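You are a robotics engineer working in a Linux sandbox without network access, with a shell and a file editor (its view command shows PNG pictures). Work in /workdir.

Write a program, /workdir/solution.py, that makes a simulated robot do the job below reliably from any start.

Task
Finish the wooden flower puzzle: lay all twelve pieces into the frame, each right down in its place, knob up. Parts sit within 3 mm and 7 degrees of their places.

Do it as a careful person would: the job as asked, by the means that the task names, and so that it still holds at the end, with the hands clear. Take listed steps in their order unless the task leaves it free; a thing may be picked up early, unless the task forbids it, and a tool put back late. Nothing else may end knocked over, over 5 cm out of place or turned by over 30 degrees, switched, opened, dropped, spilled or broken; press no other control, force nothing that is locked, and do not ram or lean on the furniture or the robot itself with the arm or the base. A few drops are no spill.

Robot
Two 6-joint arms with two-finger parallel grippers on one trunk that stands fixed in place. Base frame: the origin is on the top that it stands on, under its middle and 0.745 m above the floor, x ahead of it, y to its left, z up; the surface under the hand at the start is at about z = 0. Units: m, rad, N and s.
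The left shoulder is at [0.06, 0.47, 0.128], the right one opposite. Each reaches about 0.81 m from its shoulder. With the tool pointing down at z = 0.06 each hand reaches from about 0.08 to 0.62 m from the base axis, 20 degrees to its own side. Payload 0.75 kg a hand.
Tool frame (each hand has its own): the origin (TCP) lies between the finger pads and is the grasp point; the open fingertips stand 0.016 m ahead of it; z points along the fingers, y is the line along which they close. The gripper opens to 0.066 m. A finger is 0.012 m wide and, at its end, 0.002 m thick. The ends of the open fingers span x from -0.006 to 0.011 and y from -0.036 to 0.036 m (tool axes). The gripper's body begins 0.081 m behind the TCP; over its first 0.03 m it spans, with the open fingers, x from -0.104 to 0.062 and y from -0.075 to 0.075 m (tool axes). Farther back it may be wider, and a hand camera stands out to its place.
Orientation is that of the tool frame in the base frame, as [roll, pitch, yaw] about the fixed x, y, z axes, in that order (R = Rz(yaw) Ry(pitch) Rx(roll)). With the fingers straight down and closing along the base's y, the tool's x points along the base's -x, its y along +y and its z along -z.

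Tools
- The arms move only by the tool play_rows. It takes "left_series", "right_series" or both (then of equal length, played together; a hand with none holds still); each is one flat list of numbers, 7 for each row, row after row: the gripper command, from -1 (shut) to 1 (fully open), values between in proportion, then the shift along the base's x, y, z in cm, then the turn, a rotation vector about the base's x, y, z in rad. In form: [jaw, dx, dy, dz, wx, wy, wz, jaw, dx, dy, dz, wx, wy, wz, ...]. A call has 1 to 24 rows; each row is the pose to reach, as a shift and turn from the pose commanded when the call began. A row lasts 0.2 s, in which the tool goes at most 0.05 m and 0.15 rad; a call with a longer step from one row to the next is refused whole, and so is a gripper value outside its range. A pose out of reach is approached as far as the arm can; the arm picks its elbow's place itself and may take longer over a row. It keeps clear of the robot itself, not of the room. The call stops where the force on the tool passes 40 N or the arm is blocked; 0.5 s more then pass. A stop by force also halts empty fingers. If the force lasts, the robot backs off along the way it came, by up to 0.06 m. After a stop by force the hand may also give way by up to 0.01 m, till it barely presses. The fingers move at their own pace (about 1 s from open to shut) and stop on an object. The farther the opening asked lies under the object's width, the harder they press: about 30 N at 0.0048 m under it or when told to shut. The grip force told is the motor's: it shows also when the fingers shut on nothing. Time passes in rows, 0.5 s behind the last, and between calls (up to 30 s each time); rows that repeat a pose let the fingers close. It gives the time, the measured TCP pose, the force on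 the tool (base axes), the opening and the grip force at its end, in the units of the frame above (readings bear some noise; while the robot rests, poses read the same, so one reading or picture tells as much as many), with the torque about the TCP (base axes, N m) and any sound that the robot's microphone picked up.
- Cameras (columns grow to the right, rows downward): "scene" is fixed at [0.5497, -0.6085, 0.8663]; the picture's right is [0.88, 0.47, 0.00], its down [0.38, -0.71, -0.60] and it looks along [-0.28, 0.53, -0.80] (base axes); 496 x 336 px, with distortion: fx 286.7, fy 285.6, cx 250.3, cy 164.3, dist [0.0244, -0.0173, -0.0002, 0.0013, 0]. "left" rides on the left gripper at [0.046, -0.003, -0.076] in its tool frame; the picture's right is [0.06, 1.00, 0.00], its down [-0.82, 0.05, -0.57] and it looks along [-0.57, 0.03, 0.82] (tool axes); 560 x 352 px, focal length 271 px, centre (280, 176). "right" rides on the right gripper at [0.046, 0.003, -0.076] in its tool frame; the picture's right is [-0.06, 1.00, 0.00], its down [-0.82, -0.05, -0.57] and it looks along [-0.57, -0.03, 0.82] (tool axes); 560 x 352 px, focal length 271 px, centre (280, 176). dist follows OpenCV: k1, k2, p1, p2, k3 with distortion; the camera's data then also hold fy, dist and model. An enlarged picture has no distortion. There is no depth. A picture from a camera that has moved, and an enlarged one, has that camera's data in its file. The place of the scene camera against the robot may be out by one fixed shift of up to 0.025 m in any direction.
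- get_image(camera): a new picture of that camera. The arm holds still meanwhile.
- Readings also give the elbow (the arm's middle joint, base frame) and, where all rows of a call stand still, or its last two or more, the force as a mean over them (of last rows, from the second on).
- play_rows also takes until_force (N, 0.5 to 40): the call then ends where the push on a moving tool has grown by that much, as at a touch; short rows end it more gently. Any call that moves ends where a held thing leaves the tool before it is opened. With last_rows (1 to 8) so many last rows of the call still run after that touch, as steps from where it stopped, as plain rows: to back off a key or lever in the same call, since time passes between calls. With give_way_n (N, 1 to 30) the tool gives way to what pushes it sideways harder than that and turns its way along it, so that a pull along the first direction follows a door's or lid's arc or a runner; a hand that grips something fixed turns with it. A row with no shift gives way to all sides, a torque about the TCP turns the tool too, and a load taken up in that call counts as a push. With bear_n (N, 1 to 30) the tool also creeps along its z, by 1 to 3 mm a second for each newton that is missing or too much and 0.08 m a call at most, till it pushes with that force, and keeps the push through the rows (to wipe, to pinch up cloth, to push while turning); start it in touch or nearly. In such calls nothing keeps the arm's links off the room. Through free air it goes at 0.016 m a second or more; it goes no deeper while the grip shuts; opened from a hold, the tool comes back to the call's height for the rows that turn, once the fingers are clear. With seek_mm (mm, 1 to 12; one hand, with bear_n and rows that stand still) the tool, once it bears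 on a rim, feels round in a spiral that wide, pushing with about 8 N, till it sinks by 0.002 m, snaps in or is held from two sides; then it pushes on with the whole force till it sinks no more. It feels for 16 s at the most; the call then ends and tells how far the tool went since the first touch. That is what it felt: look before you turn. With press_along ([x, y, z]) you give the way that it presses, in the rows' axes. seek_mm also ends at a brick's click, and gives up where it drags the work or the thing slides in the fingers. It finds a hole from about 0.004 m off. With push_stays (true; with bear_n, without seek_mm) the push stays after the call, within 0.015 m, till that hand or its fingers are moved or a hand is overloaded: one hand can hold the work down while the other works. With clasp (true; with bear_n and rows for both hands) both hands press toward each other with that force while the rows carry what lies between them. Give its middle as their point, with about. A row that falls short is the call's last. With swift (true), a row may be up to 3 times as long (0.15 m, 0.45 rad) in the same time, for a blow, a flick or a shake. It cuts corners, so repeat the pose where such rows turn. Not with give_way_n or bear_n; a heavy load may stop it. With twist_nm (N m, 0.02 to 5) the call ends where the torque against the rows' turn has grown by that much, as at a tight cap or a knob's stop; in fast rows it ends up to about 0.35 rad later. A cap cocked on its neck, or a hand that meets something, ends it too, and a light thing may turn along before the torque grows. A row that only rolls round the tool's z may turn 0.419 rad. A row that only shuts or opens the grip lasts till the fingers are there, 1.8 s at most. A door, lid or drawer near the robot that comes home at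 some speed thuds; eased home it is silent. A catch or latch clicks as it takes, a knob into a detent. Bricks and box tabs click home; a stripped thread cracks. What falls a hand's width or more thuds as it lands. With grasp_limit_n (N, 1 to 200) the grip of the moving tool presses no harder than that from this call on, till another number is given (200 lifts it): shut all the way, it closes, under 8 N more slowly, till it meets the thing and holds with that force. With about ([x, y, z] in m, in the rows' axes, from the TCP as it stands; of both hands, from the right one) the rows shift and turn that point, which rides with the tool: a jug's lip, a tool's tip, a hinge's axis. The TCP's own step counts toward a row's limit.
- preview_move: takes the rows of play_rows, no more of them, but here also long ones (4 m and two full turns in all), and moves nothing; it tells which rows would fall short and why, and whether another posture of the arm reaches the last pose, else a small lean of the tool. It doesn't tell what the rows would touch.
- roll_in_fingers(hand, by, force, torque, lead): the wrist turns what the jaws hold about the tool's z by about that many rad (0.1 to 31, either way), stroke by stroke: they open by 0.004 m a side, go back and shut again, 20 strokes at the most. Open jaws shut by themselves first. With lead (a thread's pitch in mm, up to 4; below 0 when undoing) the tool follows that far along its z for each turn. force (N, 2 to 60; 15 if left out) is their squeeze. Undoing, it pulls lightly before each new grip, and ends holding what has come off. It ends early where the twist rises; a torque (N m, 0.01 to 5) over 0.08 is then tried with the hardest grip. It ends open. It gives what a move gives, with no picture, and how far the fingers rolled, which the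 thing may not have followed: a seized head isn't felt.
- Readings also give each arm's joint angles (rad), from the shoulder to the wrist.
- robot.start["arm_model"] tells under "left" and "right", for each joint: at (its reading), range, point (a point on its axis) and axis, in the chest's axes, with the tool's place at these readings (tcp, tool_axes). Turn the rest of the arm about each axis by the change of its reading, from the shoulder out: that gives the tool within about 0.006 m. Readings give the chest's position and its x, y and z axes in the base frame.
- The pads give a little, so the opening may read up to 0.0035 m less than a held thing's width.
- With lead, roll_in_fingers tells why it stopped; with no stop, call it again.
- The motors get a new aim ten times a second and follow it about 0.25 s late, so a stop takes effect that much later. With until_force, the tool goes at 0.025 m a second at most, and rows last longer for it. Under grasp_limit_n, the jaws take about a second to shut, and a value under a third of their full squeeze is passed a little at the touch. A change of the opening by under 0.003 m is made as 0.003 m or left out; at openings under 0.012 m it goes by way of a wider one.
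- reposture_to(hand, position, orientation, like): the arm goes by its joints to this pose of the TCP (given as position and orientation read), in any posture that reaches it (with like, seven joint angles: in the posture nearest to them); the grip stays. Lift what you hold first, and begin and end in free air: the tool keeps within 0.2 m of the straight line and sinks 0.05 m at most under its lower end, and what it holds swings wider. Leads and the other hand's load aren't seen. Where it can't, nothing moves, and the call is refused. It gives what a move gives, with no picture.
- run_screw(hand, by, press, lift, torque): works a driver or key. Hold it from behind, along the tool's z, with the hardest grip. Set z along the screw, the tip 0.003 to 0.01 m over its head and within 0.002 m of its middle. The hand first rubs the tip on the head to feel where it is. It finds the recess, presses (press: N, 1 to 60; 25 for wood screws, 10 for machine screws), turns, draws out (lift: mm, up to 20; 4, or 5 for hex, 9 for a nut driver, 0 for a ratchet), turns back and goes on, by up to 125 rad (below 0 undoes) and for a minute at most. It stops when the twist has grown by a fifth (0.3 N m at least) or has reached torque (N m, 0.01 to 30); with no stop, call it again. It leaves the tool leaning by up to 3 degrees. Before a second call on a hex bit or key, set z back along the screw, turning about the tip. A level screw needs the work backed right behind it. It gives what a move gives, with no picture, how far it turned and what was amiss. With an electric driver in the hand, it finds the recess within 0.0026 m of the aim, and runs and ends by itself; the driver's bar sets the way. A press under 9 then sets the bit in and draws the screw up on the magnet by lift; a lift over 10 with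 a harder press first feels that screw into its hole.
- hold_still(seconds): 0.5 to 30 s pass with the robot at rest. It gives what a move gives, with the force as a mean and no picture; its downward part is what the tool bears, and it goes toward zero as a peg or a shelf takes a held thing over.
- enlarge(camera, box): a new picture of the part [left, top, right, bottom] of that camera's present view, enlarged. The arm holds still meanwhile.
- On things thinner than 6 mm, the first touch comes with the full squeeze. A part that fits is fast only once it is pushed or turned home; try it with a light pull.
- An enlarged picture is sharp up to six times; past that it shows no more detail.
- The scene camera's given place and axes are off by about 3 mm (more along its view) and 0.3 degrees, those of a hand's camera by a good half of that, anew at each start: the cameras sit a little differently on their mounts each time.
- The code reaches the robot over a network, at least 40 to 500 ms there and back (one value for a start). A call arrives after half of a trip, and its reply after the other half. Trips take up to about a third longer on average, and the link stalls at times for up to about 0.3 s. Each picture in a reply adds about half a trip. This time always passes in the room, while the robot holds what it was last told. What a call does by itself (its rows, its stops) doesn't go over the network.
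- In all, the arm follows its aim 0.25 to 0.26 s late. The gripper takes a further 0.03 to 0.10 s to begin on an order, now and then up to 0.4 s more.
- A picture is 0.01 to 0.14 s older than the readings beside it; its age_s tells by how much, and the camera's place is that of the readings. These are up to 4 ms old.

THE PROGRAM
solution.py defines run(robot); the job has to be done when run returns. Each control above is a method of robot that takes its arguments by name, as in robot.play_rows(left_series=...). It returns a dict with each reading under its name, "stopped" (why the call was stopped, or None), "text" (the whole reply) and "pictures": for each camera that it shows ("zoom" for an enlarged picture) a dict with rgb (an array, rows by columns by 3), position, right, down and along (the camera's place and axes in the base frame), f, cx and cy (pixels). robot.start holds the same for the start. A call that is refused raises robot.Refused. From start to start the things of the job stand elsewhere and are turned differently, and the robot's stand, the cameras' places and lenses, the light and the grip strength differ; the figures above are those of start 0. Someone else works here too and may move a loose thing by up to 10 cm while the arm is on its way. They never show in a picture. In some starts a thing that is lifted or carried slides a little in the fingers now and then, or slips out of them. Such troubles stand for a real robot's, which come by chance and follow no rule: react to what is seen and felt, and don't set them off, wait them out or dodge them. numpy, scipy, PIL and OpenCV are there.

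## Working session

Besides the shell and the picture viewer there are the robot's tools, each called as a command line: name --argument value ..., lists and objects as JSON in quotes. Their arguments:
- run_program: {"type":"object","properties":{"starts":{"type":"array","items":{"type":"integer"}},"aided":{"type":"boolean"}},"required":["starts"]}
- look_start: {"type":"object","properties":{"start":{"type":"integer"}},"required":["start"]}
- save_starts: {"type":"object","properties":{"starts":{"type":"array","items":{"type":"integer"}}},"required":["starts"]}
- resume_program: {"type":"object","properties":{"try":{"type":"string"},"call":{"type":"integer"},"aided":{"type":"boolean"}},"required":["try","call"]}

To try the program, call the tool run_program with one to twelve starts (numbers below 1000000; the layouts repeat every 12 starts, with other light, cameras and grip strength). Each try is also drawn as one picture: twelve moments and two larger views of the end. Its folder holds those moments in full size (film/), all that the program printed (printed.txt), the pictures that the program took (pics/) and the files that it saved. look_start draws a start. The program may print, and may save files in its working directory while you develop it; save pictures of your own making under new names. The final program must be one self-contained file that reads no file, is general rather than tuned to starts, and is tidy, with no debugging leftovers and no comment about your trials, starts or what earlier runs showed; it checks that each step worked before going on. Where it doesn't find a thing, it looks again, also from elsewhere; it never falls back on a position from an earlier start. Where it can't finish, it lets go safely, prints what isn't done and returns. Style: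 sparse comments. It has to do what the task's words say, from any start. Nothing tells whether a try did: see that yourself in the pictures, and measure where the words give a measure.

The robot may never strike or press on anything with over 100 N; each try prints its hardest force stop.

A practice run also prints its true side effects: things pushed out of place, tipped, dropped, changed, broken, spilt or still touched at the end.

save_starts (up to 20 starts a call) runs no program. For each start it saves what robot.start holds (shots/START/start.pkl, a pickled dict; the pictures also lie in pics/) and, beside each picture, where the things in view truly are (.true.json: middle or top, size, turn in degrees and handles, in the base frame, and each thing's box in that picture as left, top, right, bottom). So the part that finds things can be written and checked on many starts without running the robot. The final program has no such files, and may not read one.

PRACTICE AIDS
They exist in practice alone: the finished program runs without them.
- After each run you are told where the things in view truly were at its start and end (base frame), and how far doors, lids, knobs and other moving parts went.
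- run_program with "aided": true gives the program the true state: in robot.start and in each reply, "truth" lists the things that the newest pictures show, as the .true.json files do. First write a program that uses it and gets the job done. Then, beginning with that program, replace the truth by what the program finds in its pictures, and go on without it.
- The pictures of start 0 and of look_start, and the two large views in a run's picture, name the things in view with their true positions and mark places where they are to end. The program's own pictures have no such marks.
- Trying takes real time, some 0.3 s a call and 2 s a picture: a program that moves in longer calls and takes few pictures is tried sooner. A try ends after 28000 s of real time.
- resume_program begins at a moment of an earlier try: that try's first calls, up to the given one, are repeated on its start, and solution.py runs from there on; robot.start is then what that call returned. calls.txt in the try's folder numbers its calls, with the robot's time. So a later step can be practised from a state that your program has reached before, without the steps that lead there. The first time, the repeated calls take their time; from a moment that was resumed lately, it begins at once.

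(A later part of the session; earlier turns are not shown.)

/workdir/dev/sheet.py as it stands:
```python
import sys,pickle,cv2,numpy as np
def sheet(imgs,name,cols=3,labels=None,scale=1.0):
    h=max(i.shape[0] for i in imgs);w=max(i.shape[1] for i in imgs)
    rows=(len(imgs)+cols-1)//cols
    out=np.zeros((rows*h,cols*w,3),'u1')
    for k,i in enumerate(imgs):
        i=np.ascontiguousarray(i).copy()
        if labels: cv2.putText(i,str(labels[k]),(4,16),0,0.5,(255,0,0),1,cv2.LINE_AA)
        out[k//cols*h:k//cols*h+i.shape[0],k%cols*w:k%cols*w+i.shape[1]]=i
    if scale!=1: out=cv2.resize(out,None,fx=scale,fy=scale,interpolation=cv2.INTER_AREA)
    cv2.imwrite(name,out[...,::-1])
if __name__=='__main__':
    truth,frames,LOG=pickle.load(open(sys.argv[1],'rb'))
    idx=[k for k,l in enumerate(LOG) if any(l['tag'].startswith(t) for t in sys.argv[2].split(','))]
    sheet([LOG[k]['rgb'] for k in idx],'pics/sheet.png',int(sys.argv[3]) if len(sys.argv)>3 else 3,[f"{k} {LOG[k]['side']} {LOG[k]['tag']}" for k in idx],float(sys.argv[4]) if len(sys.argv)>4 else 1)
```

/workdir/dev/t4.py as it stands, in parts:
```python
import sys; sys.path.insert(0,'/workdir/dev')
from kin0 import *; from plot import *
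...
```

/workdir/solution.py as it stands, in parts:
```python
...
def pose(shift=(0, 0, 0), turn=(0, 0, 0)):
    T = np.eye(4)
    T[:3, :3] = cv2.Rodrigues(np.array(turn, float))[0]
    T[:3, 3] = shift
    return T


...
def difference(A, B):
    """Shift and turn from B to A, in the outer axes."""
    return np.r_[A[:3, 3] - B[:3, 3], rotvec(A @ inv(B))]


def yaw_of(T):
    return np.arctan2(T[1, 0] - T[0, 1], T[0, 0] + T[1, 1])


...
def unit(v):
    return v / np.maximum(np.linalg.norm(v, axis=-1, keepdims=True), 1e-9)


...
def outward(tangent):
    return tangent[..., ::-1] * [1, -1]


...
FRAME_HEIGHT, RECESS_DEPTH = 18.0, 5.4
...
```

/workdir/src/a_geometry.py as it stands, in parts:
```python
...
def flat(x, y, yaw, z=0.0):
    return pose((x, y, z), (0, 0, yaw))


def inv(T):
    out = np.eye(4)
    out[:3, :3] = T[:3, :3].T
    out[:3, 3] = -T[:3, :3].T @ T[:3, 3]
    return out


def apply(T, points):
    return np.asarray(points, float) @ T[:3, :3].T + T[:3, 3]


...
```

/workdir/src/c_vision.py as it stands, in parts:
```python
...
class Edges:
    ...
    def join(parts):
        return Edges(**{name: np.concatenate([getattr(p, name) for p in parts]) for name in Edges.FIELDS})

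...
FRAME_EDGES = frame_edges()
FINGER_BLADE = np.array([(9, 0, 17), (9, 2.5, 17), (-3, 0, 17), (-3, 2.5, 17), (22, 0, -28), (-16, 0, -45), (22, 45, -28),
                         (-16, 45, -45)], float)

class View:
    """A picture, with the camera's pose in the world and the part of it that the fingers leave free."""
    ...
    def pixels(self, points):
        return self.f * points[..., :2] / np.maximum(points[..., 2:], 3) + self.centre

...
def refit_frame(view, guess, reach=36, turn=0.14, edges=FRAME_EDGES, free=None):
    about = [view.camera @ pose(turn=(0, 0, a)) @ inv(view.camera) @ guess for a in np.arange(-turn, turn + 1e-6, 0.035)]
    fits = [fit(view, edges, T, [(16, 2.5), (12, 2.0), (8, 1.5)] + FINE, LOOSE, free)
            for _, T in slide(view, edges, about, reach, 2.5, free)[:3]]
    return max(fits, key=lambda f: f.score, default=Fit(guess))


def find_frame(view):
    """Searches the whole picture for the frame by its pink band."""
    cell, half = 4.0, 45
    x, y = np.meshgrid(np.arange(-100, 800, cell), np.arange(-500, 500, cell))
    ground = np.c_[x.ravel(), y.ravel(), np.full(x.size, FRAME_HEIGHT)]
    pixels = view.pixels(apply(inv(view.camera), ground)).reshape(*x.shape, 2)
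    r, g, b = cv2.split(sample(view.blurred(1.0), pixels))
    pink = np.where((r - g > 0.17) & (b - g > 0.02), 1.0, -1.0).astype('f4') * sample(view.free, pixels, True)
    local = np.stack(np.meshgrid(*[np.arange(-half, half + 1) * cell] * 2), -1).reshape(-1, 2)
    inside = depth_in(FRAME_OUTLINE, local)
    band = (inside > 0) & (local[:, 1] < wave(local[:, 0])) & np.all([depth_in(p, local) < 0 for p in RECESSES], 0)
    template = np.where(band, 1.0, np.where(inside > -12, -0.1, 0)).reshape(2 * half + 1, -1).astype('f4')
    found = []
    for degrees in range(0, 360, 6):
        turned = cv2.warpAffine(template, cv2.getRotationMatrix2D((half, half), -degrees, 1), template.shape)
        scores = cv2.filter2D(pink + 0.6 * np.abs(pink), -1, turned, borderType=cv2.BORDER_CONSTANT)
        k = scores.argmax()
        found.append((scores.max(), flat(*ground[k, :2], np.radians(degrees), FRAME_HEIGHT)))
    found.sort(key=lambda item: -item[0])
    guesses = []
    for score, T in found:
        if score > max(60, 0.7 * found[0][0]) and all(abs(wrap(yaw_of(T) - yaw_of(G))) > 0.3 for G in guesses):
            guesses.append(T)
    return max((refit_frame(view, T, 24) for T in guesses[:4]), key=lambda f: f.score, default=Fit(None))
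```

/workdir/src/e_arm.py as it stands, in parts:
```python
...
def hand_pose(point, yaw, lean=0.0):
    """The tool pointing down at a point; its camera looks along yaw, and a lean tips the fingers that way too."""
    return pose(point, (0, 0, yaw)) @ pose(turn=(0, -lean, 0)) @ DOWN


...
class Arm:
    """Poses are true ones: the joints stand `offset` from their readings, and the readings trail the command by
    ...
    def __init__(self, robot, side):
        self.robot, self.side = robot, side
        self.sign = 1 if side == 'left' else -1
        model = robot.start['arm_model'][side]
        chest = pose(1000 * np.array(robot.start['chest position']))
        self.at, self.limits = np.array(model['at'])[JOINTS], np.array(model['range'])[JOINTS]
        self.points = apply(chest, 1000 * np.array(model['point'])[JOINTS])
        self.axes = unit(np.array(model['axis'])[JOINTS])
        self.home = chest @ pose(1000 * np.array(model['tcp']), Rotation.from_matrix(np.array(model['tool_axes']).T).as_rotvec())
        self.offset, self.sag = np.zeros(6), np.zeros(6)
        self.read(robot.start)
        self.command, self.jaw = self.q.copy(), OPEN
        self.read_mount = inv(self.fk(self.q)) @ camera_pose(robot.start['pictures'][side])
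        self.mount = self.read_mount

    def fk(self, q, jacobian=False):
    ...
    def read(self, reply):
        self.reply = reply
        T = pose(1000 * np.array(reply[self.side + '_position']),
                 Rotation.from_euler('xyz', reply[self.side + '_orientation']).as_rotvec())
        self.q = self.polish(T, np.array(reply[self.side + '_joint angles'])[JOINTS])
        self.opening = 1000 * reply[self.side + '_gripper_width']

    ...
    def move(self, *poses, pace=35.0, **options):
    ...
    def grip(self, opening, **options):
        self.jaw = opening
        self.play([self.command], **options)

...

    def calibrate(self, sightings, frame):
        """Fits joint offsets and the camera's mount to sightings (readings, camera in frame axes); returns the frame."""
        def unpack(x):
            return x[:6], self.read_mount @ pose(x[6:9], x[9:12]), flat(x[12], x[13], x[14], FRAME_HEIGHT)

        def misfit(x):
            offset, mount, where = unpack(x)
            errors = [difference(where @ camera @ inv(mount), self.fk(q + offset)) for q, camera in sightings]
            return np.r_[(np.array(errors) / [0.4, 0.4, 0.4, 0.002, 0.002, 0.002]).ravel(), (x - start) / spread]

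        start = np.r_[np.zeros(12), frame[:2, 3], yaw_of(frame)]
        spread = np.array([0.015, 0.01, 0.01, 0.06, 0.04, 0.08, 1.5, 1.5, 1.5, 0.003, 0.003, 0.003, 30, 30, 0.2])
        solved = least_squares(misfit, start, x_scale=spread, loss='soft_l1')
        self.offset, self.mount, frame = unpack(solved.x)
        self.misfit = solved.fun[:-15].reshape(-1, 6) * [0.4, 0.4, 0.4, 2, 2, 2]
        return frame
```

View /workdir/pics/sheet.png

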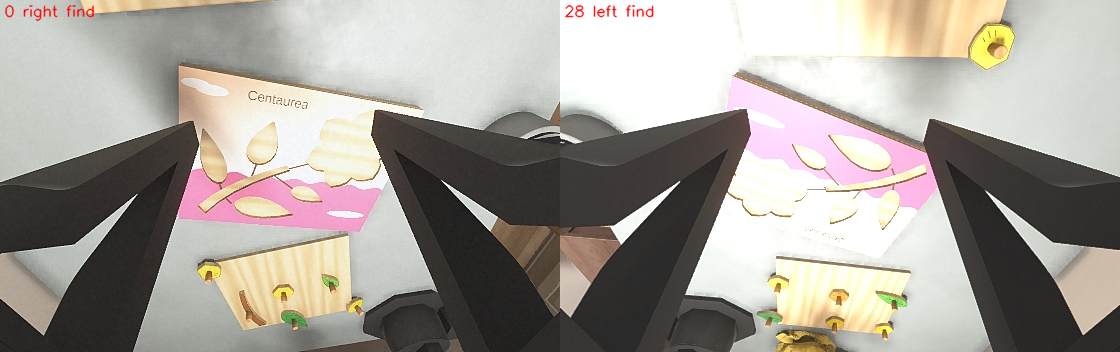

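```bash
cd /workdir && cat > dev/lib.py <<'EOF'
import sys,glob,pickle,time
exec(''.join(open(f).read() for f in sorted(glob.glob('/workdir/src/[a-e]_*.py'))))
sys.path.insert(0,'/workdir/dev')
from sheet import sheet
np.set_printoptions(precision=2,suppress=True,linewidth=170)
def view_of(l): return View(l,l['camera'],l['mount'],l['opening'])
def draw(view,edges,T,img=None,col=(255,0,0),k=1):
    img=cv2.resize(view.rgb,None,fx=k,fy=k,interpolation=cv2.INTER_CUBIC) if img is None else img
    C=inv(view.camera)@T
    e=edges(inv(C)[:3,3]) if callable(edges) else edges
    for P,c in((e.first,col),):
        for p in view.pixels(apply(C,P)):
            if np.abs(p).max()<5000: cv2.circle(img,tuple((((p+.5)*k-.5)*16).round().astype(int)),12,c,-1,cv2.LINE_AA,4)
    return img
EOF
cat > dev/t5.py <<'EOF'
exec(open('/workdir/dev/lib.py').read())
truth,frames,LOG=pickle.load(open('runs/009_start0/log.pkl','rb'))
for k,l in enumerate(LOG): print(k,l['side'],l['tag'],l['rgb'].shape,round(l['f']),round(l['opening'],1))
v=view_of(LOG[28])
print(v.camera)
t=time.time();f=find_frame(v);print(time.time()-t,f.score)
img=draw(v,FRAME_EDGES,f.T,k=2)
img=draw(v,FRAME_EDGES,flat(308,-21,np.radians(162),18),img,(0,0,255),k=2)
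img[cv2.resize(v.free,None,fx=2,fy=2)==0,1]=128
cv2.imwrite('pics/a.png',img[...,::-1])
EOF
python dev/t5.py
```

```text
0 right find (352, 560, 3) 271 65.9
1 right cal (352, 560, 3) 271 65.9
2 right cal (352, 560, 3) 271 65.9
3 right cal (352, 560, 3) 271 65.9
4 right cal (352, 560, 3) 271 65.9
5 right cal (352, 560, 3) 271 65.9
6 right survey (352, 560, 3) 271 65.9
7 right survey (352, 560, 3) 271 65.9
8 right survey (352, 560, 3) 271 65.9
9 right survey (352, 560, 3) 271 65.9
10 right survey (352, 560, 3) 271 65.9
11 right survey (352, 560, 3) 271 65.9
12 right near yellow petal piece (352, 560, 3) 271 65.9
13 right zoom yellow petal piece (352, 560, 3) 542 65.9
14 right near yellow petal piece (352, 560, 3) 271 65.9
15 right zoom yellow petal piece (352, 560, 3) 542 65.9
16 right near yellow petal piece (352, 560, 3) 271 65.9
17 right zoom yellow petal piece (352, 560, 3) 542 65.9
18 right near orange middle piece (352, 560, 3) 271 65.9
19 right zoom orange middle piece (352, 560, 3) 542 65.9
20 right near long leaf piece (352, 560, 3) 271 65.9
21 right zoom long leaf piece (352, 560, 3) 542 65.9
22 right near broad leaf piece (352, 560, 3) 271 65.9
23 right zoom broad leaf piece (352, 560, 3) 542 65.9
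24 right jaw (352, 560, 3) 271 40.0
25 right jaw (352, 560, 3) 271 11.9
26 right jaw (352, 560, 3) 271 0.0
27 right jaw (352, 560, 3) 271 65.9
28 left find (352, 560, 3) 271 65.9
29 left cal (352, 560, 3) 271 65.9
30 left cal (352, 560, 3) 271 65.9
31 left cal (352, 560, 3) 271 65.9
32 left cal (352, 560, 3) 271 65.9
33 left cal (352, 560, 3) 271 65.9
34 left survey (352, 560, 3) 271 65.9
35 left survey (352, 560, 3) 271 65.9
36 left survey (352, 560, 3) 271 65.9
37 left survey (352, 560, 3) 271 65.9
38 left survey (352, 560, 3) 271 65.9
39 left survey (352, 560, 3) 271 65.9
40 left near yellow petal piece (352, 560, 3) 271 65.9
41 left zoom yellow petal piece (352, 560, 3) 542 65.9
42 left near yellow petal piece (352, 560, 3) 271 65.9
43 left zoom yellow petal piece (352, 560, 3) 542 65.9
44 left near yellow petal piece (352, 560, 3) 271 65.9
45 left zoom yellow petal piece (352, 560, 3) 542 65.9
46 left near large leaf piece (352, 560, 3) 271 65.9
47 left zoom large leaf piece (352, 560, 3) 542 65.9
48 left near small leaf piece (352, 560, 3) 271 65.9
49 left zoom small leaf piece (352, 560, 3) 542 65.9
50 left near brown stalk piece (352, 560, 3) 271 65.9
51 left zoom brown stalk piece (352, 560, 3) 542 65.9
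52 left jaw (352, 560, 3) 271 40.0
53 left jaw (352, 560, 3) 271 11.9
54 left jaw (352, 560, 3) 271 0.0
55 left jaw (352, 560, 3) 271 65.9
[[  1.     0.07   0.02 325.4 ]
 [  0.06  -0.82  -0.57 217.  ]
 [ -0.02   0.57  -0.82 304.4 ]
 [  0.     0.     0.     1.  ]]
1.456888198852539 0.15932562179150211
```

View /workdir/pics/a.png

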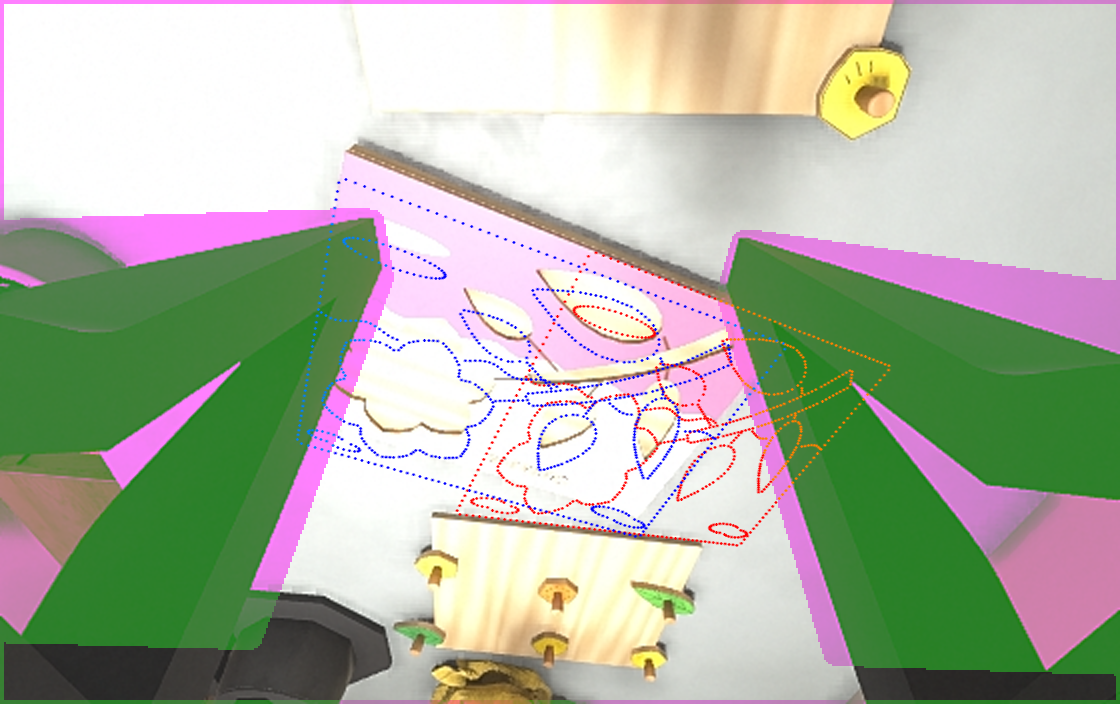

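```bash
cd /workdir && python -c "
import pickle
truth,frames,LOG=pickle.load(open('runs/009_start0/log.pkl','rb'))
r=LOG[28]['rgb']
for x,y in((200,110),(250,120),(300,140),(340,190),(200,150)): print(r[y,x])
r=LOG[0]['rgb']
for x,y in((200,200),(300,210),(340,200)): print(r[y,x])
"; python dev/sheet.py runs/009_start0/log.pkl survey 3
```

```text
[255 227 255]
[255 227 255]
[255 255 252]
[255 188 234]
[255 216 255]
[244 157 200]
[243 160 202]
[245 166 207]
```

View /workdir/pics/sheet.png

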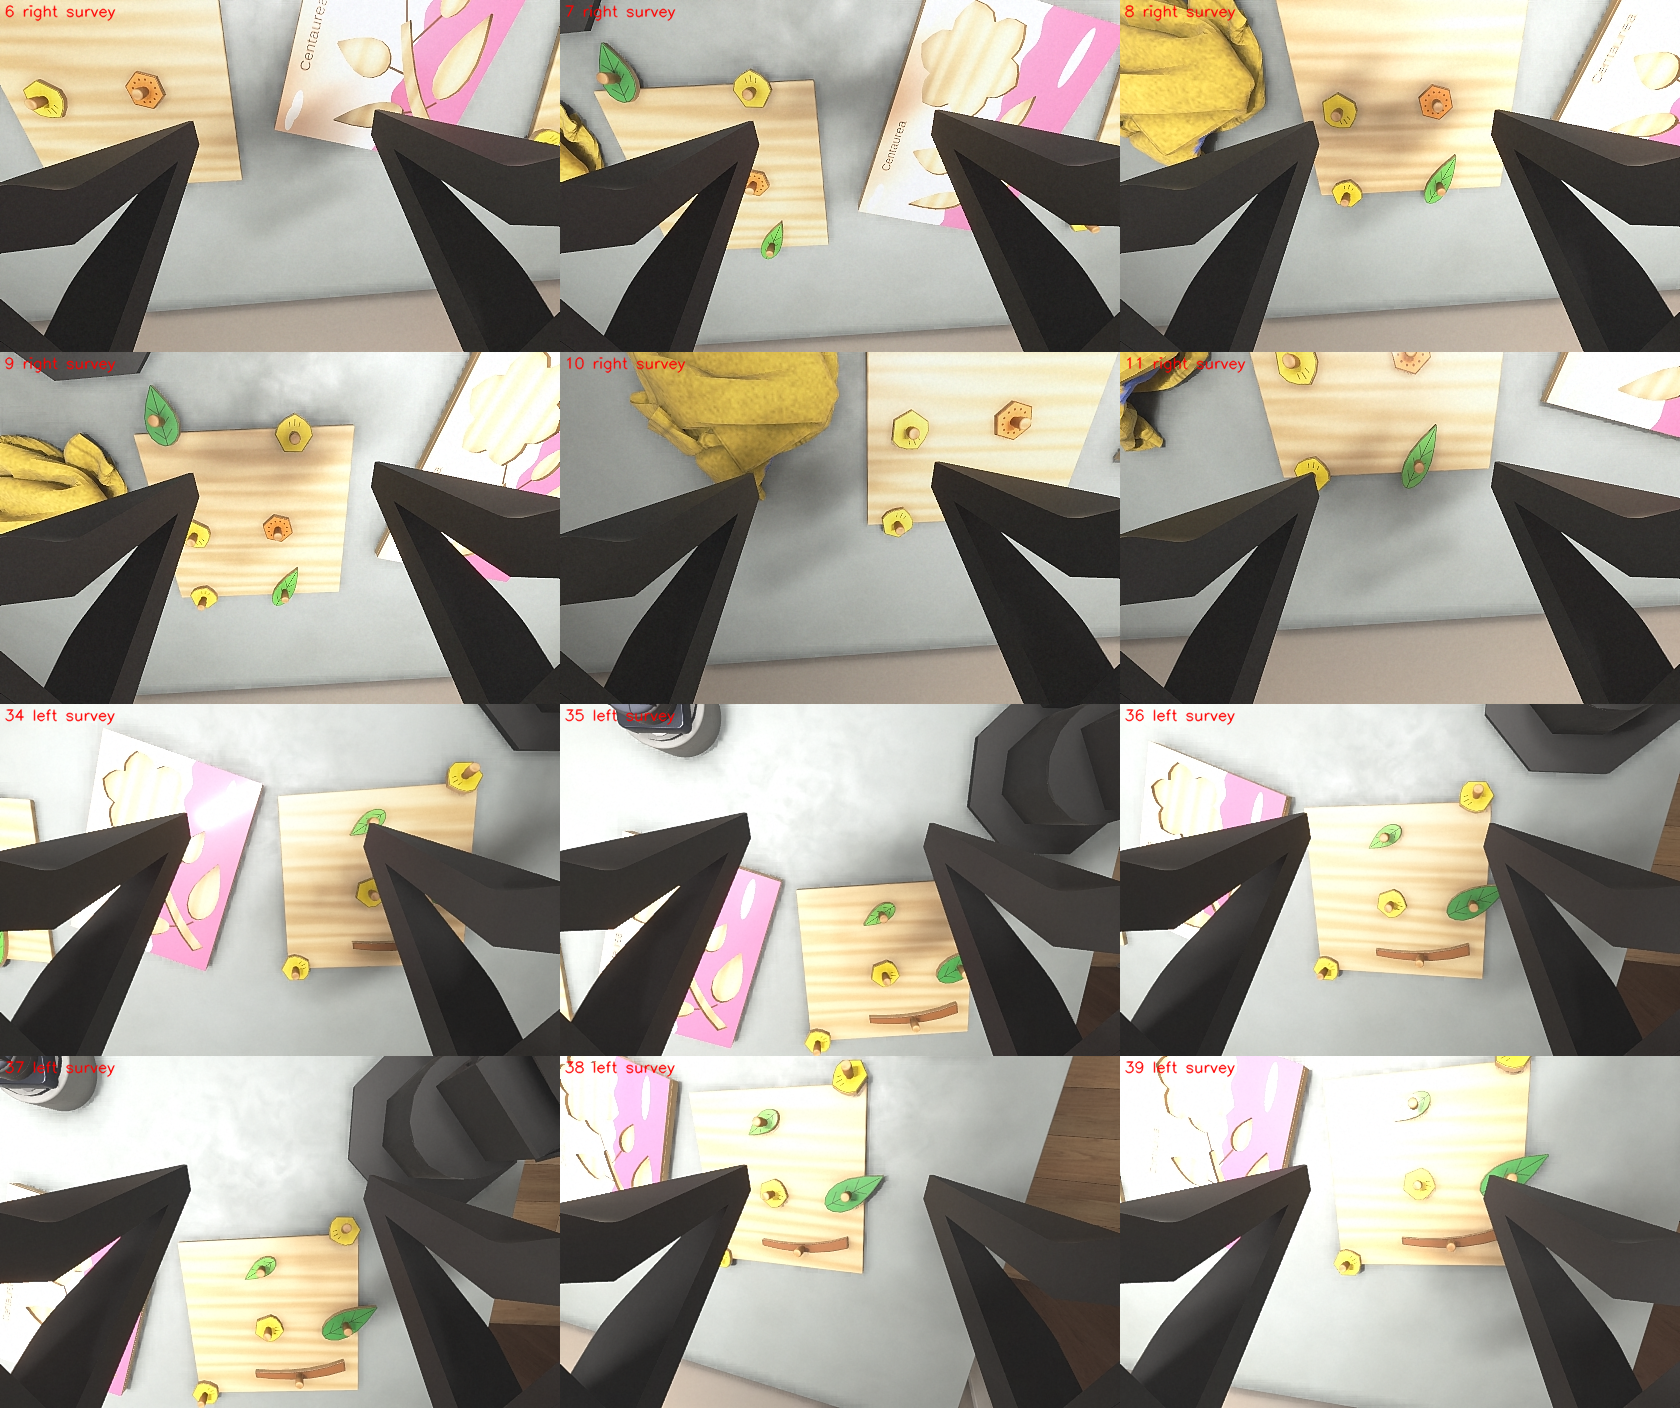

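```bash
cd /workdir && python dev/sheet.py runs/009_start0/log.pkl zoom 3
```

```text
(no output)
```

View /workdir/pics/sheet.png

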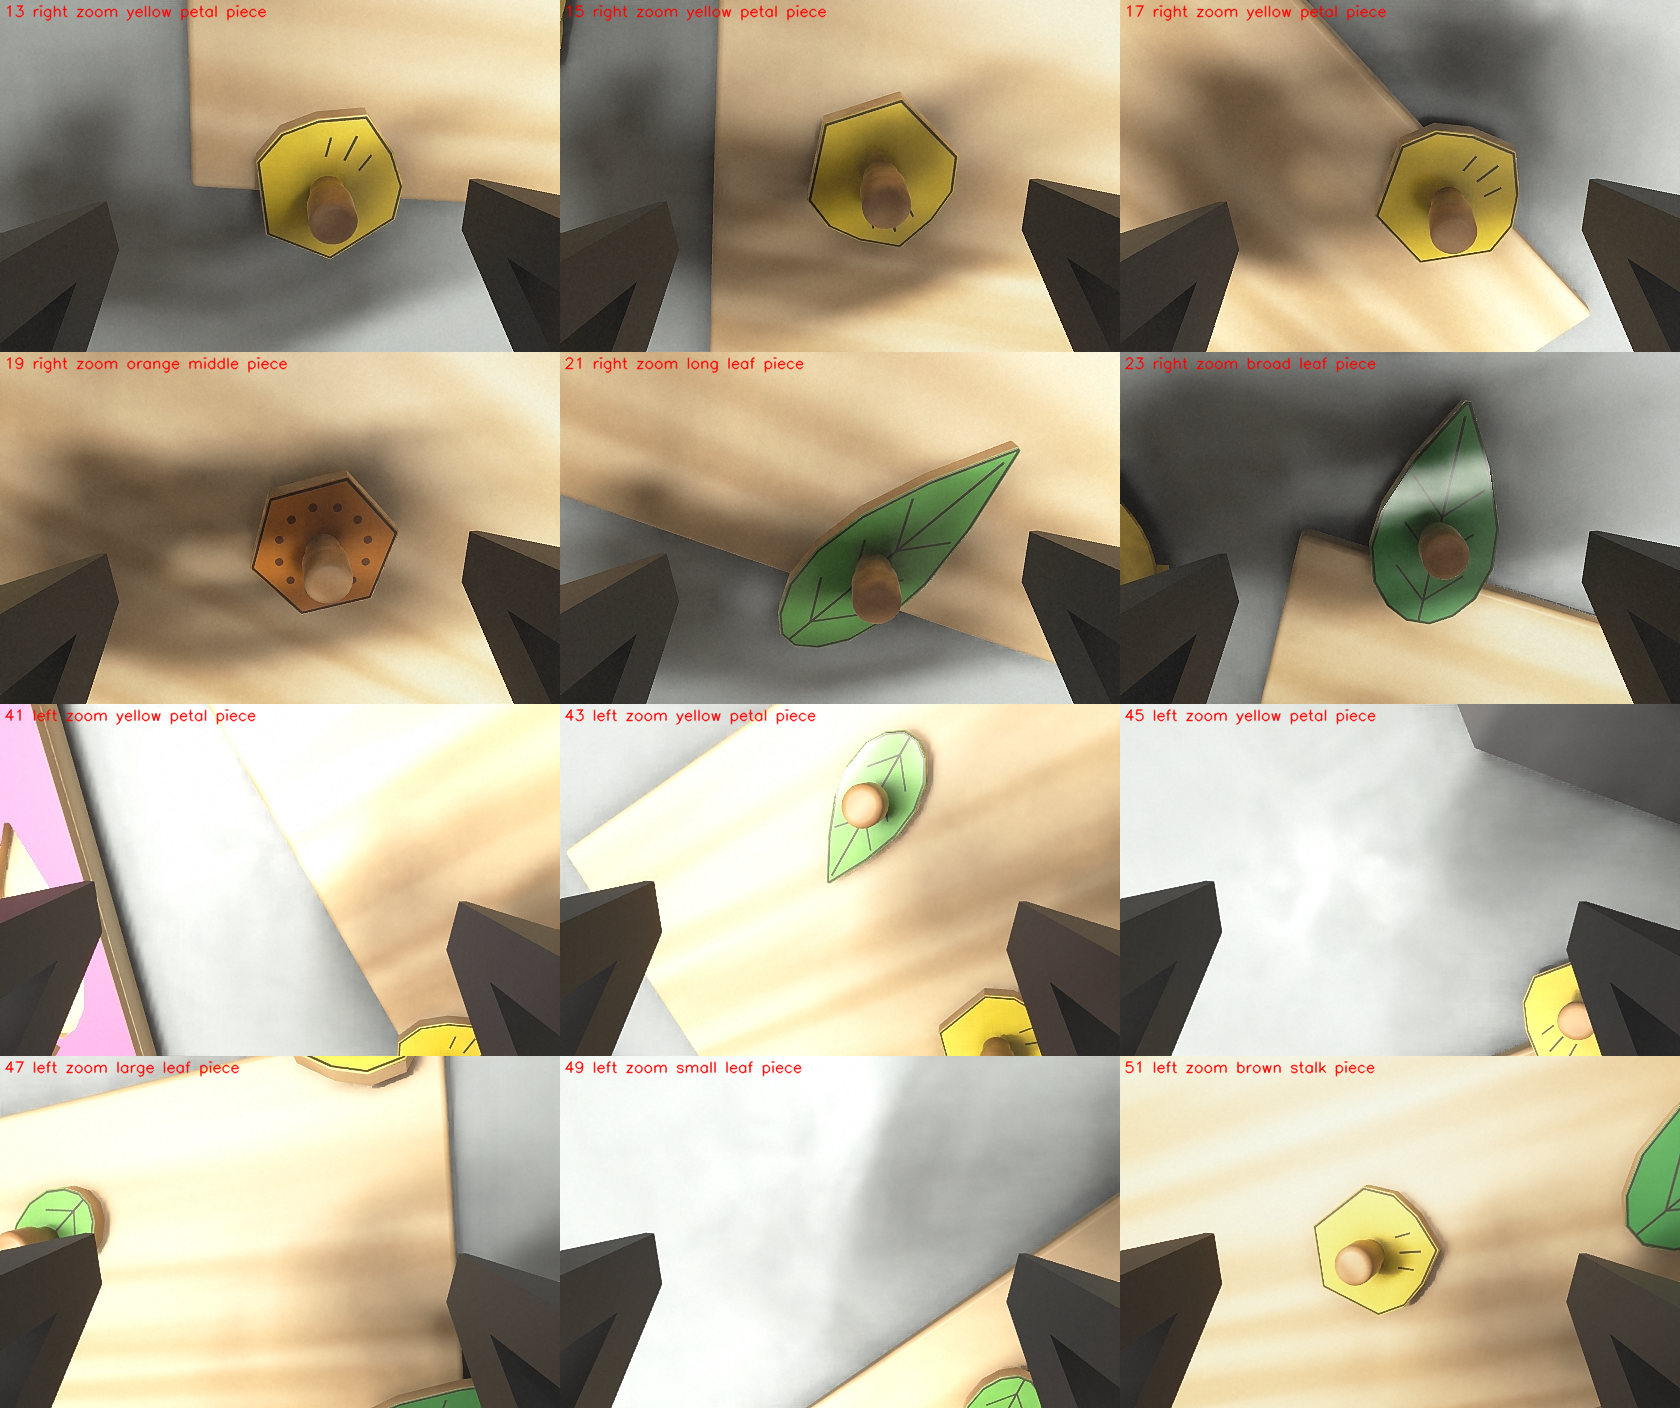

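```bash
cd /workdir && python - <<'EOF'
import re
s=open('src/c_vision.py').read()
s=s.replace("np.where((r - g > 0.17) & (b - g > 0.02), 1.0, -1.0)","np.where((r + b - 2 * g > 0.13) & (b - g > 0.03), 1.0, -1.0)")
s=s.replace("""FINGER_BLADE = np.array([(9, 0, 17), (9, 2.5, 17), (-3, 0, 17), (-3, 2.5, 17), (22, 0, -28), (-16, 0, -45), (22, 45, -28),
                         (-16, 45, -45)], float)""","""FINGER_BLADE = np.array([(8.3, 0, 16.6), (8.3, 2.2, 16.6), (-2.3, 0, 16.6), (-2.3, 2.2, 16.6), (19, 0, -28), (-16, 0, -60),
                         (19, 45, -28), (-16, 45, -60)], float)""")
open('src/c_vision.py','w').write(s)
s=open('src/e_arm.py').read()
i=s.index("    def calibrate(self, sightings, frame):")
s=s[:i].rstrip()+'''


def calibrate(arms, frame):
    """Fits joint offsets, camera mounts and the frame's place to the arms' sightings of it; returns that place."""
    def misfit(x):
        where, errors = flat(*x[24:], FRAME_HEIGHT), []
        for arm, own in zip(arms, x[:24].reshape(2, 12)):
            to_tool = inv(arm.read_mount @ pose(own[6:9], own[9:]))
            errors += [difference(where @ camera @ to_tool, arm.fk(q + own[:6])) for q, camera in arm.sightings]
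        return np.r_[(np.array(errors) / [0.4, 0.4, 0.4, 0.002, 0.002, 0.002]).ravel(), (x - start) / spread]

    start = np.r_[np.zeros(24), frame[:2, 3], yaw_of(frame)]
    spread = np.r_[[0.03, 0.01, 0.01, 0.06, 0.04, 0.08, 1.5, 1.5, 1.5, 0.003, 0.003, 0.003] * 2, 50, 50, 0.3]
    solved = least_squares(misfit, start, x_scale=spread, loss='soft_l1')
    for arm, own in zip(arms, solved.x[:24].reshape(2, 12)):
        arm.offset, arm.mount = own[:6], arm.read_mount @ pose(own[6:9], own[9:])
    calibrate.misfit = solved.fun[:-27].reshape(-1, 6) * [0.4, 0.4, 0.4, 2, 2, 2]
    return flat(*solved.x[24:], FRAME_HEIGHT)


'''
s=s.replace("self.mount = self.read_mount\n","self.mount, self.sightings = self.read_mount, []\n")
open('src/e_arm.py','w').write(s)
EOF
cat > dev/x_collect.py <<'EOF'
import pickle
np.set_printoptions(precision=1,suppress=True,linewidth=170)
LOG=[]
_look=Arm.look
def look(self,box=None,tag=''):
    v=_look(self,box)
    LOG.append(dict(tag=tag,side=self.side,rgb=v.rgb,f=v.f,cx=v.centre[0]+.5,cy=v.centre[1]+.5,camera=v.camera,mount=self.mount,opening=self.opening,q=self.q.copy(),tool=self.tool))
    return v
Arm.look=look
def run(robot):
    arms=[Arm(robot,s) for s in ('right','left')]
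    truth=robot.start['truth']
    for a in arms:
        assert a.move(hand_pose((280,a.sign*400,220),0))
    frame=None
    try:
      for a in arms:
        sc=[]
        for x,y,yaw in ((350,90,-np.pi/2),(330,0,-0.5),(400,150,-1.2),(260,100,-0.7)):
            assert a.move(hand_pose((x,a.sign*y,240),a.sign*yaw,0.0))
            v=a.look(tag='find'); f=find_frame(v); sc.append(round(f.score,2))
            if f.score>.45: break
        a.sightings.append((a.q.copy(),inv(f.T)@v.camera))
        frame=calibrate(arms,f.T if frame is None else frame)
        to=unit(a.points[1,:2]-frame[:2,3]); radial=np.arctan2(*(-to)[::-1])
        near=frame[:2,3]+to*max(20,np.linalg.norm(a.points[1,:2]-frame[:2,3])-500)
        for turn,z,side in ((1.3,130,0),(2.5,100,30),(0,90,-30),(-1.3,150,-20),(-2.5,110,20)):
            p=near+outward(to)*side
            ok=a.move(hand_pose((*p,z),radial+turn*a.sign*-1))
            v=a.look(tag='cal'); f=refit_frame(v,frame); sc.append(round(f.score,2))
            if f.score>.4:
                a.sightings.append((a.q.copy(),inv(f.T)@v.camera)); frame=calibrate(arms,frame)
        print(a.side,*sc)
        a.move(hand_pose((280,a.sign*400,220),0))
      t=truth[0]
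      print('frame err',frame[:2,3]-1e3*np.array(t['centre'][:2]),(np.degrees(yaw_of(frame))-t['yaw']).round(1),'rms',np.sqrt((calibrate.misfit**2).mean(0)),*[a.offset*1e3 for a in arms])
      for a in arms:
        for x,y,yaw in ((380,170,0),(220,170,0),(380,330,0),(220,300,0),(330,480,0),(460,300,0),(200,200,-a.sign*1.5),(330,150,a.sign*1.5)):
            ok=a.move(hand_pose((x,a.sign*y,240),yaw,-0.1)); a.look(tag='survey')
        for t in truth:
            if 'board' in t['name'] or 'frame' in t['name'] or 'piece' not in t['name']: continue
            c=np.array(t['centre'])*1e3
            if (c[1]-frame[1,3])*a.sign<0: continue
            radial=np.arctan2(*(c[:2]-a.points[1,:2])[::-1])
            T=hand_pose((c[0]+15*np.cos(radial),c[1]+15*np.sin(radial),85),radial)
            ok=a.move(T); v=a.look(tag='near '+t['name']); LOG[-1]['truth']=t
            u=v.pixels(apply(inv(v.camera),c)); r=(max(t['size'])*500+12)*271/apply(inv(v.camera),c)[2]
            box=[max(0,u[0]-r),max(0,u[1]-r),min(560,u[0]+r),min(352,u[1]+r)]
            if box[2]-box[0]>20 and box[3]-box[1]>20:
                a.look([int(b) for b in box],tag='zoom '+t['name']); LOG[-1]['truth']=t
        a.move(hand_pose((300,a.sign*300,120),0))
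        if a.side=='right':
          for w in (36,12,66):
            a.grip(w); a.look(tag='jaw')
        a.move(hand_pose((280,a.sign*400,220),0))
    finally:
        pickle.dump((truth,frame,LOG),open('log.pkl','wb'))
EOF
cat src/[abce]_*.py dev/x_collect.py > solution.py; python -c "import solution"
```

```text
(no output)
```

run_program --starts '[0,1,3,4]' --aided true

```text
start 0: the program ran to its end; ended at 160 s after 110 calls; force stops 0; side effects: none; picture: runs/010_start0/film.png
truly, at the start (base frame, m): puzzle frame middle [0.308, -0.021, 0.009], turned 162.0 degrees; yellow petal piece middle [0.463, 0.173, 0.022], turned 125.0 degrees; yellow petal piece middle [0.344, 0.272, 0.022], turned 84.0 degrees; yellow petal piece middle [0.192, 0.367, 0.019], turned -60.0 degrees; yellow petal piece middle [0.465, -0.424, 0.022], turned 158.0 degrees; yellow petal piece middle [0.354, -0.411, 0.022], turned 24.0 degrees; yellow petal piece middle [0.232, -0.272, 0.022], turned 174.0 degrees; orange middle piece middle [0.353, -0.3, 0.022], turned -80.0 degrees; large leaf piece middle [0.327, 0.386, 0.022], turned 124.0 degrees; long leaf piece middle [0.458, -0.295, 0.022], turned 151.0 degrees; broad leaf piece middle [0.202, -0.416, 0.018], turned -175.0 degrees; small leaf piece middle [0.253, 0.257, 0.022], turned -54.0 degrees; brown stalk piece middle [0.415, 0.319, 0.022], turned -80.0 degrees; puzzle pieces board middle [0.35, -0.333, 0.004], turned -92.0 degrees; puzzle parts board middle [0.333, 0.275, 0.004], turned -85.0 degrees
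truly, at the end (base frame, m): puzzle frame middle [0.308, -0.021, 0.009], turned 162.0 degrees; yellow petal piece middle [0.463, 0.173, 0.022], turned 125.0 degrees; yellow petal piece middle [0.344, 0.272, 0.022], turned 84.0 degrees; yellow petal piece middle [0.192, 0.367, 0.019], turned -60.0 degrees; yellow petal piece middle [0.465, -0.424, 0.022], turned 158.0 degrees; yellow petal piece middle [0.354, -0.411, 0.022], turned 24.0 degrees; orange middle piece middle [0.353, -0.3, 0.022], turned -80.0 degrees; large leaf piece middle [0.327, 0.386, 0.022], turned 124.0 degrees; long leaf piece middle [0.458, -0.295, 0.022], turned 151.0 degrees; broad leaf piece middle [0.202, -0.416, 0.018], turned -175.0 degrees; small leaf piece middle [0.253, 0.257, 0.022], turned -54.0 degrees; brown stalk piece middle [0.415, 0.319, 0.022], turned -80.0 degrees; puzzle pieces board middle [0.35, -0.333, 0.004], turned -92.0 degrees; puzzle parts board middle [0.333, 0.275, 0.004], turned -85.0 degrees; yellow t-shirt middle [0.305, -0.586, 0.028], its own corners (two of the hem, then the upper outer ends) [[0.242, -0.568, 0.002], [0.271, -0.655, 0.002], [0.301, -0.682, 0.001], [0.261, -0.504, 0.001]], the middle of its top edge [0.405, -0.607, 0.002], 20% lying open
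right 0.78 0.75 0.74 0.74 0.72 0.74
left 0.58 0.73 0.72 0.7 0.79 0.59
frame err [ 0.4 -0.8] 0.2 rms [0.2 0.1 0.1 0.9 0.9 0.4] [-37.6  -6.3   4.2  67.2  28.5   3.9] [ -8.1  -5.6   4.   34.2 -12.8   8.9]

start 1: the program ran to its end; ended at 166 s after 110 calls; force stops 0; side effects: none; picture: runs/010_start1/film.png
truly, at the start (base frame, m): puzzle frame middle [0.354, -0.009, 0.009], turned -89.0 degrees; yellow petal piece middle [0.46, 0.185, 0.022], turned -115.0 degrees; yellow petal piece middle [0.357, 0.24, 0.022], turned 1.0 degrees; yellow petal piece middle [0.112, 0.242, 0.014], turned 118.0 degrees; yellow petal piece middle [0.471, -0.391, 0.022], turned -8.0 degrees; yellow petal piece middle [0.34, -0.44, 0.022], turned 59.0 degrees; yellow petal piece middle [0.228, -0.279, 0.022], turned 52.0 degrees; orange middle piece middle [0.372, -0.33, 0.022], turned -144.0 degrees; large leaf piece middle [0.355, 0.353, 0.022], turned 130.0 degrees; long leaf piece middle [0.482, -0.271, 0.019], turned -120.0 degrees; broad leaf piece middle [0.249, -0.388, 0.022], turned -38.0 degrees; small leaf piece middle [0.281, 0.245, 0.022], turned 165.0 degrees; brown stalk piece middle [0.435, 0.312, 0.022], turned -85.0 degrees; puzzle parts board middle [0.35, 0.275, 0.004], turned -90.0 degrees; puzzle pieces board middle [0.347, -0.329, 0.004], turned -89.0 degrees
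truly, at the end (base frame, m): puzzle frame middle [0.354, -0.009, 0.009], turned -89.0 degrees; yellow petal piece middle [0.46, 0.185, 0.022], turned -115.0 degrees; yellow petal piece middle [0.357, 0.24, 0.022], turned 1.0 degrees; yellow petal piece middle [0.112, 0.242, 0.014], turned 118.0 degrees; yellow petal piece middle [0.471, -0.391, 0.022], turned -8.0 degrees; yellow petal piece middle [0.34, -0.44, 0.022], turned 59.0 degrees; yellow petal piece middle [0.228, -0.279, 0.022], turned 52.0 degrees; orange middle piece middle [0.372, -0.33, 0.022], turned -144.0 degrees; large leaf piece middle [0.355, 0.353, 0.022], turned 130.0 degrees; long leaf piece middle [0.482, -0.271, 0.019], turned -120.0 degrees; broad leaf piece middle [0.249, -0.388, 0.022], turned -38.0 degrees; small leaf piece middle [0.281, 0.245, 0.022], turned 165.0 degrees; brown stalk piece middle [0.435, 0.312, 0.022], turned -85.0 degrees; puzzle pieces board middle [0.347, -0.329, 0.004], turned -89.0 degrees; puzzle parts board middle [0.35, 0.275, 0.004], turned -90.0 degrees; yellow t-shirt middle [0.305, -0.586, 0.028], its own corners (two of the hem, then the upper outer ends) [[0.242, -0.568, 0.002], [0.271, -0.655, 0.002], [0.301, -0.682, 0.001], [0.261, -0.504, 0.001]], the middle of its top edge [0.405, -0.607, 0.002], 20% lying open
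right 0.83 0.8 0.71 0.81 0.86 0.77
left 0.56 0.67 0.67 0.59 0.7 0.66
frame err [-1.   0.2] -0.6 rms [0.1 0.1 0.1 1.2 1.2 0.4] [-13.9   1.    1.1  29.   10.7 -48.1] [ 22.6   0.6   0.4 -42.7 -19.3  -1.3]

start 3: the program ran to its end; ended at 167 s after 110 calls; force stops 0; side effects: none; picture: runs/010_start3/film.png
truly, at the start (base frame, m): puzzle frame middle [0.371, -0.035, 0.009], turned 3.0 degrees; yellow petal piece middle [0.452, 0.213, 0.022], turned -3.0 degrees; yellow petal piece middle [0.348, 0.29, 0.022], turned 151.0 degrees; yellow petal piece middle [0.26, 0.369, 0.022], turned 91.0 degrees; yellow petal piece middle [0.419, -0.411, 0.022], turned 96.0 degrees; yellow petal piece middle [0.352, -0.34, 0.022], turned -3.0 degrees; yellow petal piece middle [0.233, -0.268, 0.022], turned 97.0 degrees; orange middle piece middle [0.327, -0.213, 0.022], turned 139.0 degrees; large leaf piece middle [0.342, 0.411, 0.02], turned 129.0 degrees; long leaf piece middle [0.438, -0.287, 0.022], turned -37.0 degrees; broad leaf piece middle [0.206, -0.358, 0.018], turned 46.0 degrees; small leaf piece middle [0.243, 0.273, 0.022], turned -112.0 degrees; brown stalk piece middle [0.462, 0.348, 0.021], turned -126.0 degrees; puzzle pieces board middle [0.346, -0.305, 0.004], turned -88.0 degrees; puzzle parts board middle [0.335, 0.279, 0.004], turned -90.0 degrees
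truly, at the end (base frame, m): puzzle frame middle [0.371, -0.035, 0.009], turned 3.0 degrees; yellow petal piece middle [0.452, 0.213, 0.022], turned -3.0 degrees; yellow petal piece middle [0.419, -0.411, 0.022], turned 96.0 degrees; yellow petal piece middle [0.352, -0.34, 0.022], turned -3.0 degrees; yellow petal piece middle [0.233, -0.268, 0.022], turned 97.0 degrees; orange middle piece middle [0.327, -0.213, 0.022], turned 139.0 degrees; large leaf piece middle [0.342, 0.411, 0.02], turned 129.0 degrees; long leaf piece middle [0.438, -0.287, 0.022], turned -37.0 degrees; broad leaf piece middle [0.206, -0.358, 0.018], turned 46.0 degrees; brown stalk piece middle [0.462, 0.348, 0.021], turned -126.0 degrees; puzzle pieces board middle [0.346, -0.305, 0.004], turned -88.0 degrees; puzzle parts board middle [0.335, 0.279, 0.004], turned -90.0 degrees; yellow t-shirt middle [0.305, -0.586, 0.028], its own corners (two of the hem, then the upper outer ends) [[0.242, -0.568, 0.002], [0.271, -0.655, 0.002], [0.301, -0.682, 0.001], [0.261, -0.504, 0.001]], the middle of its top edge [0.405, -0.607, 0.002], 20% lying open
right 0.75 0.77 0.74 0.78 0.8 0.77
left 0.66 0.72 0.66 0.71 0.77 0.7
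frame err [-1.2 -4.8] -0.6 rms [0.1 0.4 0.2 4.1 0.7 0.8] [ -5.   -0.   -1.7 -20.9  33.9  -8.4] [ 19.2  -3.2  -1.  -17.5 -27.5 -34.6]

start 4: the program ran to its end; ended at 159 s after 110 calls; force stops 0; side effects: none; picture: runs/010_start4/film.png
truly, at the start (base frame, m): puzzle frame middle [0.33, 0.08, 0.009], turned -90.0 degrees; yellow petal piece middle [0.482, 0.283, 0.022], turned -166.0 degrees; yellow petal piece middle [0.356, 0.318, 0.022], turned -156.0 degrees; yellow petal piece middle [0.276, 0.514, 0.02], turned -17.0 degrees; yellow petal piece middle [0.429, -0.283, 0.022], turned 110.0 degrees; yellow petal piece middle [0.356, -0.305, 0.022], turned -78.0 degrees; yellow petal piece middle [0.083, -0.185, 0.014], turned 129.0 degrees; orange middle piece middle [0.35, -0.145, 0.022], turned -80.0 degrees; large leaf piece middle [0.357, 0.407, 0.022], turned -65.0 degrees; long leaf piece middle [0.406, -0.092, 0.022], turned -175.0 degrees; broad leaf piece middle [0.281, -0.271, 0.022], turned -143.0 degrees; small leaf piece middle [0.275, 0.376, 0.022], turned 91.0 degrees; brown stalk piece middle [0.45, 0.5, 0.022], turned 101.0 degrees; puzzle parts board middle [0.35, 0.388, 0.004], turned -86.0 degrees; puzzle pieces board middle [0.35, -0.215, 0.004], turned -90.0 degrees
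truly, at the end (base frame, m): puzzle frame middle [0.33, 0.08, 0.009], turned -90.0 degrees; yellow petal piece middle [0.482, 0.283, 0.022], turned -166.0 degrees; yellow petal piece middle [0.356, 0.318, 0.022], turned -156.0 degrees; yellow petal piece middle [0.276, 0.514, 0.02], turned -17.0 degrees; yellow petal piece middle [0.429, -0.283, 0.022], turned 110.0 degrees; yellow petal piece middle [0.356, -0.305, 0.022], turned -78.0 degrees; yellow petal piece middle [0.083, -0.185, 0.014], turned 129.0 degrees; orange middle piece middle [0.35, -0.145, 0.022], turned -80.0 degrees; large leaf piece middle [0.357, 0.407, 0.022], turned -65.0 degrees; long leaf piece middle [0.406, -0.092, 0.022], turned -175.0 degrees; broad leaf piece middle [0.281, -0.271, 0.022], turned -143.0 degrees; small leaf piece middle [0.275, 0.376, 0.022], turned 91.0 degrees; brown stalk piece middle [0.45, 0.5, 0.022], turned 101.0 degrees; yellow t-shirt middle [0.305, -0.486, 0.028], its own corners (two of the hem, then the upper outer ends) [[0.242, -0.468, 0.002], [0.271, -0.555, 0.002], [0.301, -0.582, 0.001], [0.261, -0.404, 0.001]], the middle of its top edge [0.405, -0.507, 0.002], 20% lying open; puzzle parts board middle [0.35, 0.388, 0.004], turned -86.0 degrees; puzzle pieces board middle [0.35, -0.215, 0.004], turned -90.0 degrees
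right 0.82 0.78 0.72 0.8 0.81 0.82
left 0.78 0.78 0.79 0.79 0.8 0.76
frame err [6.3 0.5] -0.1 rms [0.2 0.2 0.2 1.4 1.  0.8] [-27.8  -4.5   2.4  70.6 -15.8  18.6] [-18.6  -8.3   4.   39.2 -20.1 -29.2]
```

```bash
cd /workdir && python -c "
import pickle
truth,frames,LOG=pickle.load(open('runs/010_start0/log.pkl','rb'))
print([(l['rgb'].shape[:2],round(l['f'])) for l in LOG if l['tag'].startswith('zoom')])
"; python dev/sheet.py runs/010_start0/log.pkl zoom 4 0.75
```

```text
[((352, 560), 717), ((352, 560), 788), ((352, 560), 751), ((352, 560), 745), ((352, 560), 558), ((352, 560), 702), ((352, 560), 712), ((352, 560), 763), ((352, 560), 808), ((352, 560), 539), ((352, 560), 696), ((352, 560), 422)]
```

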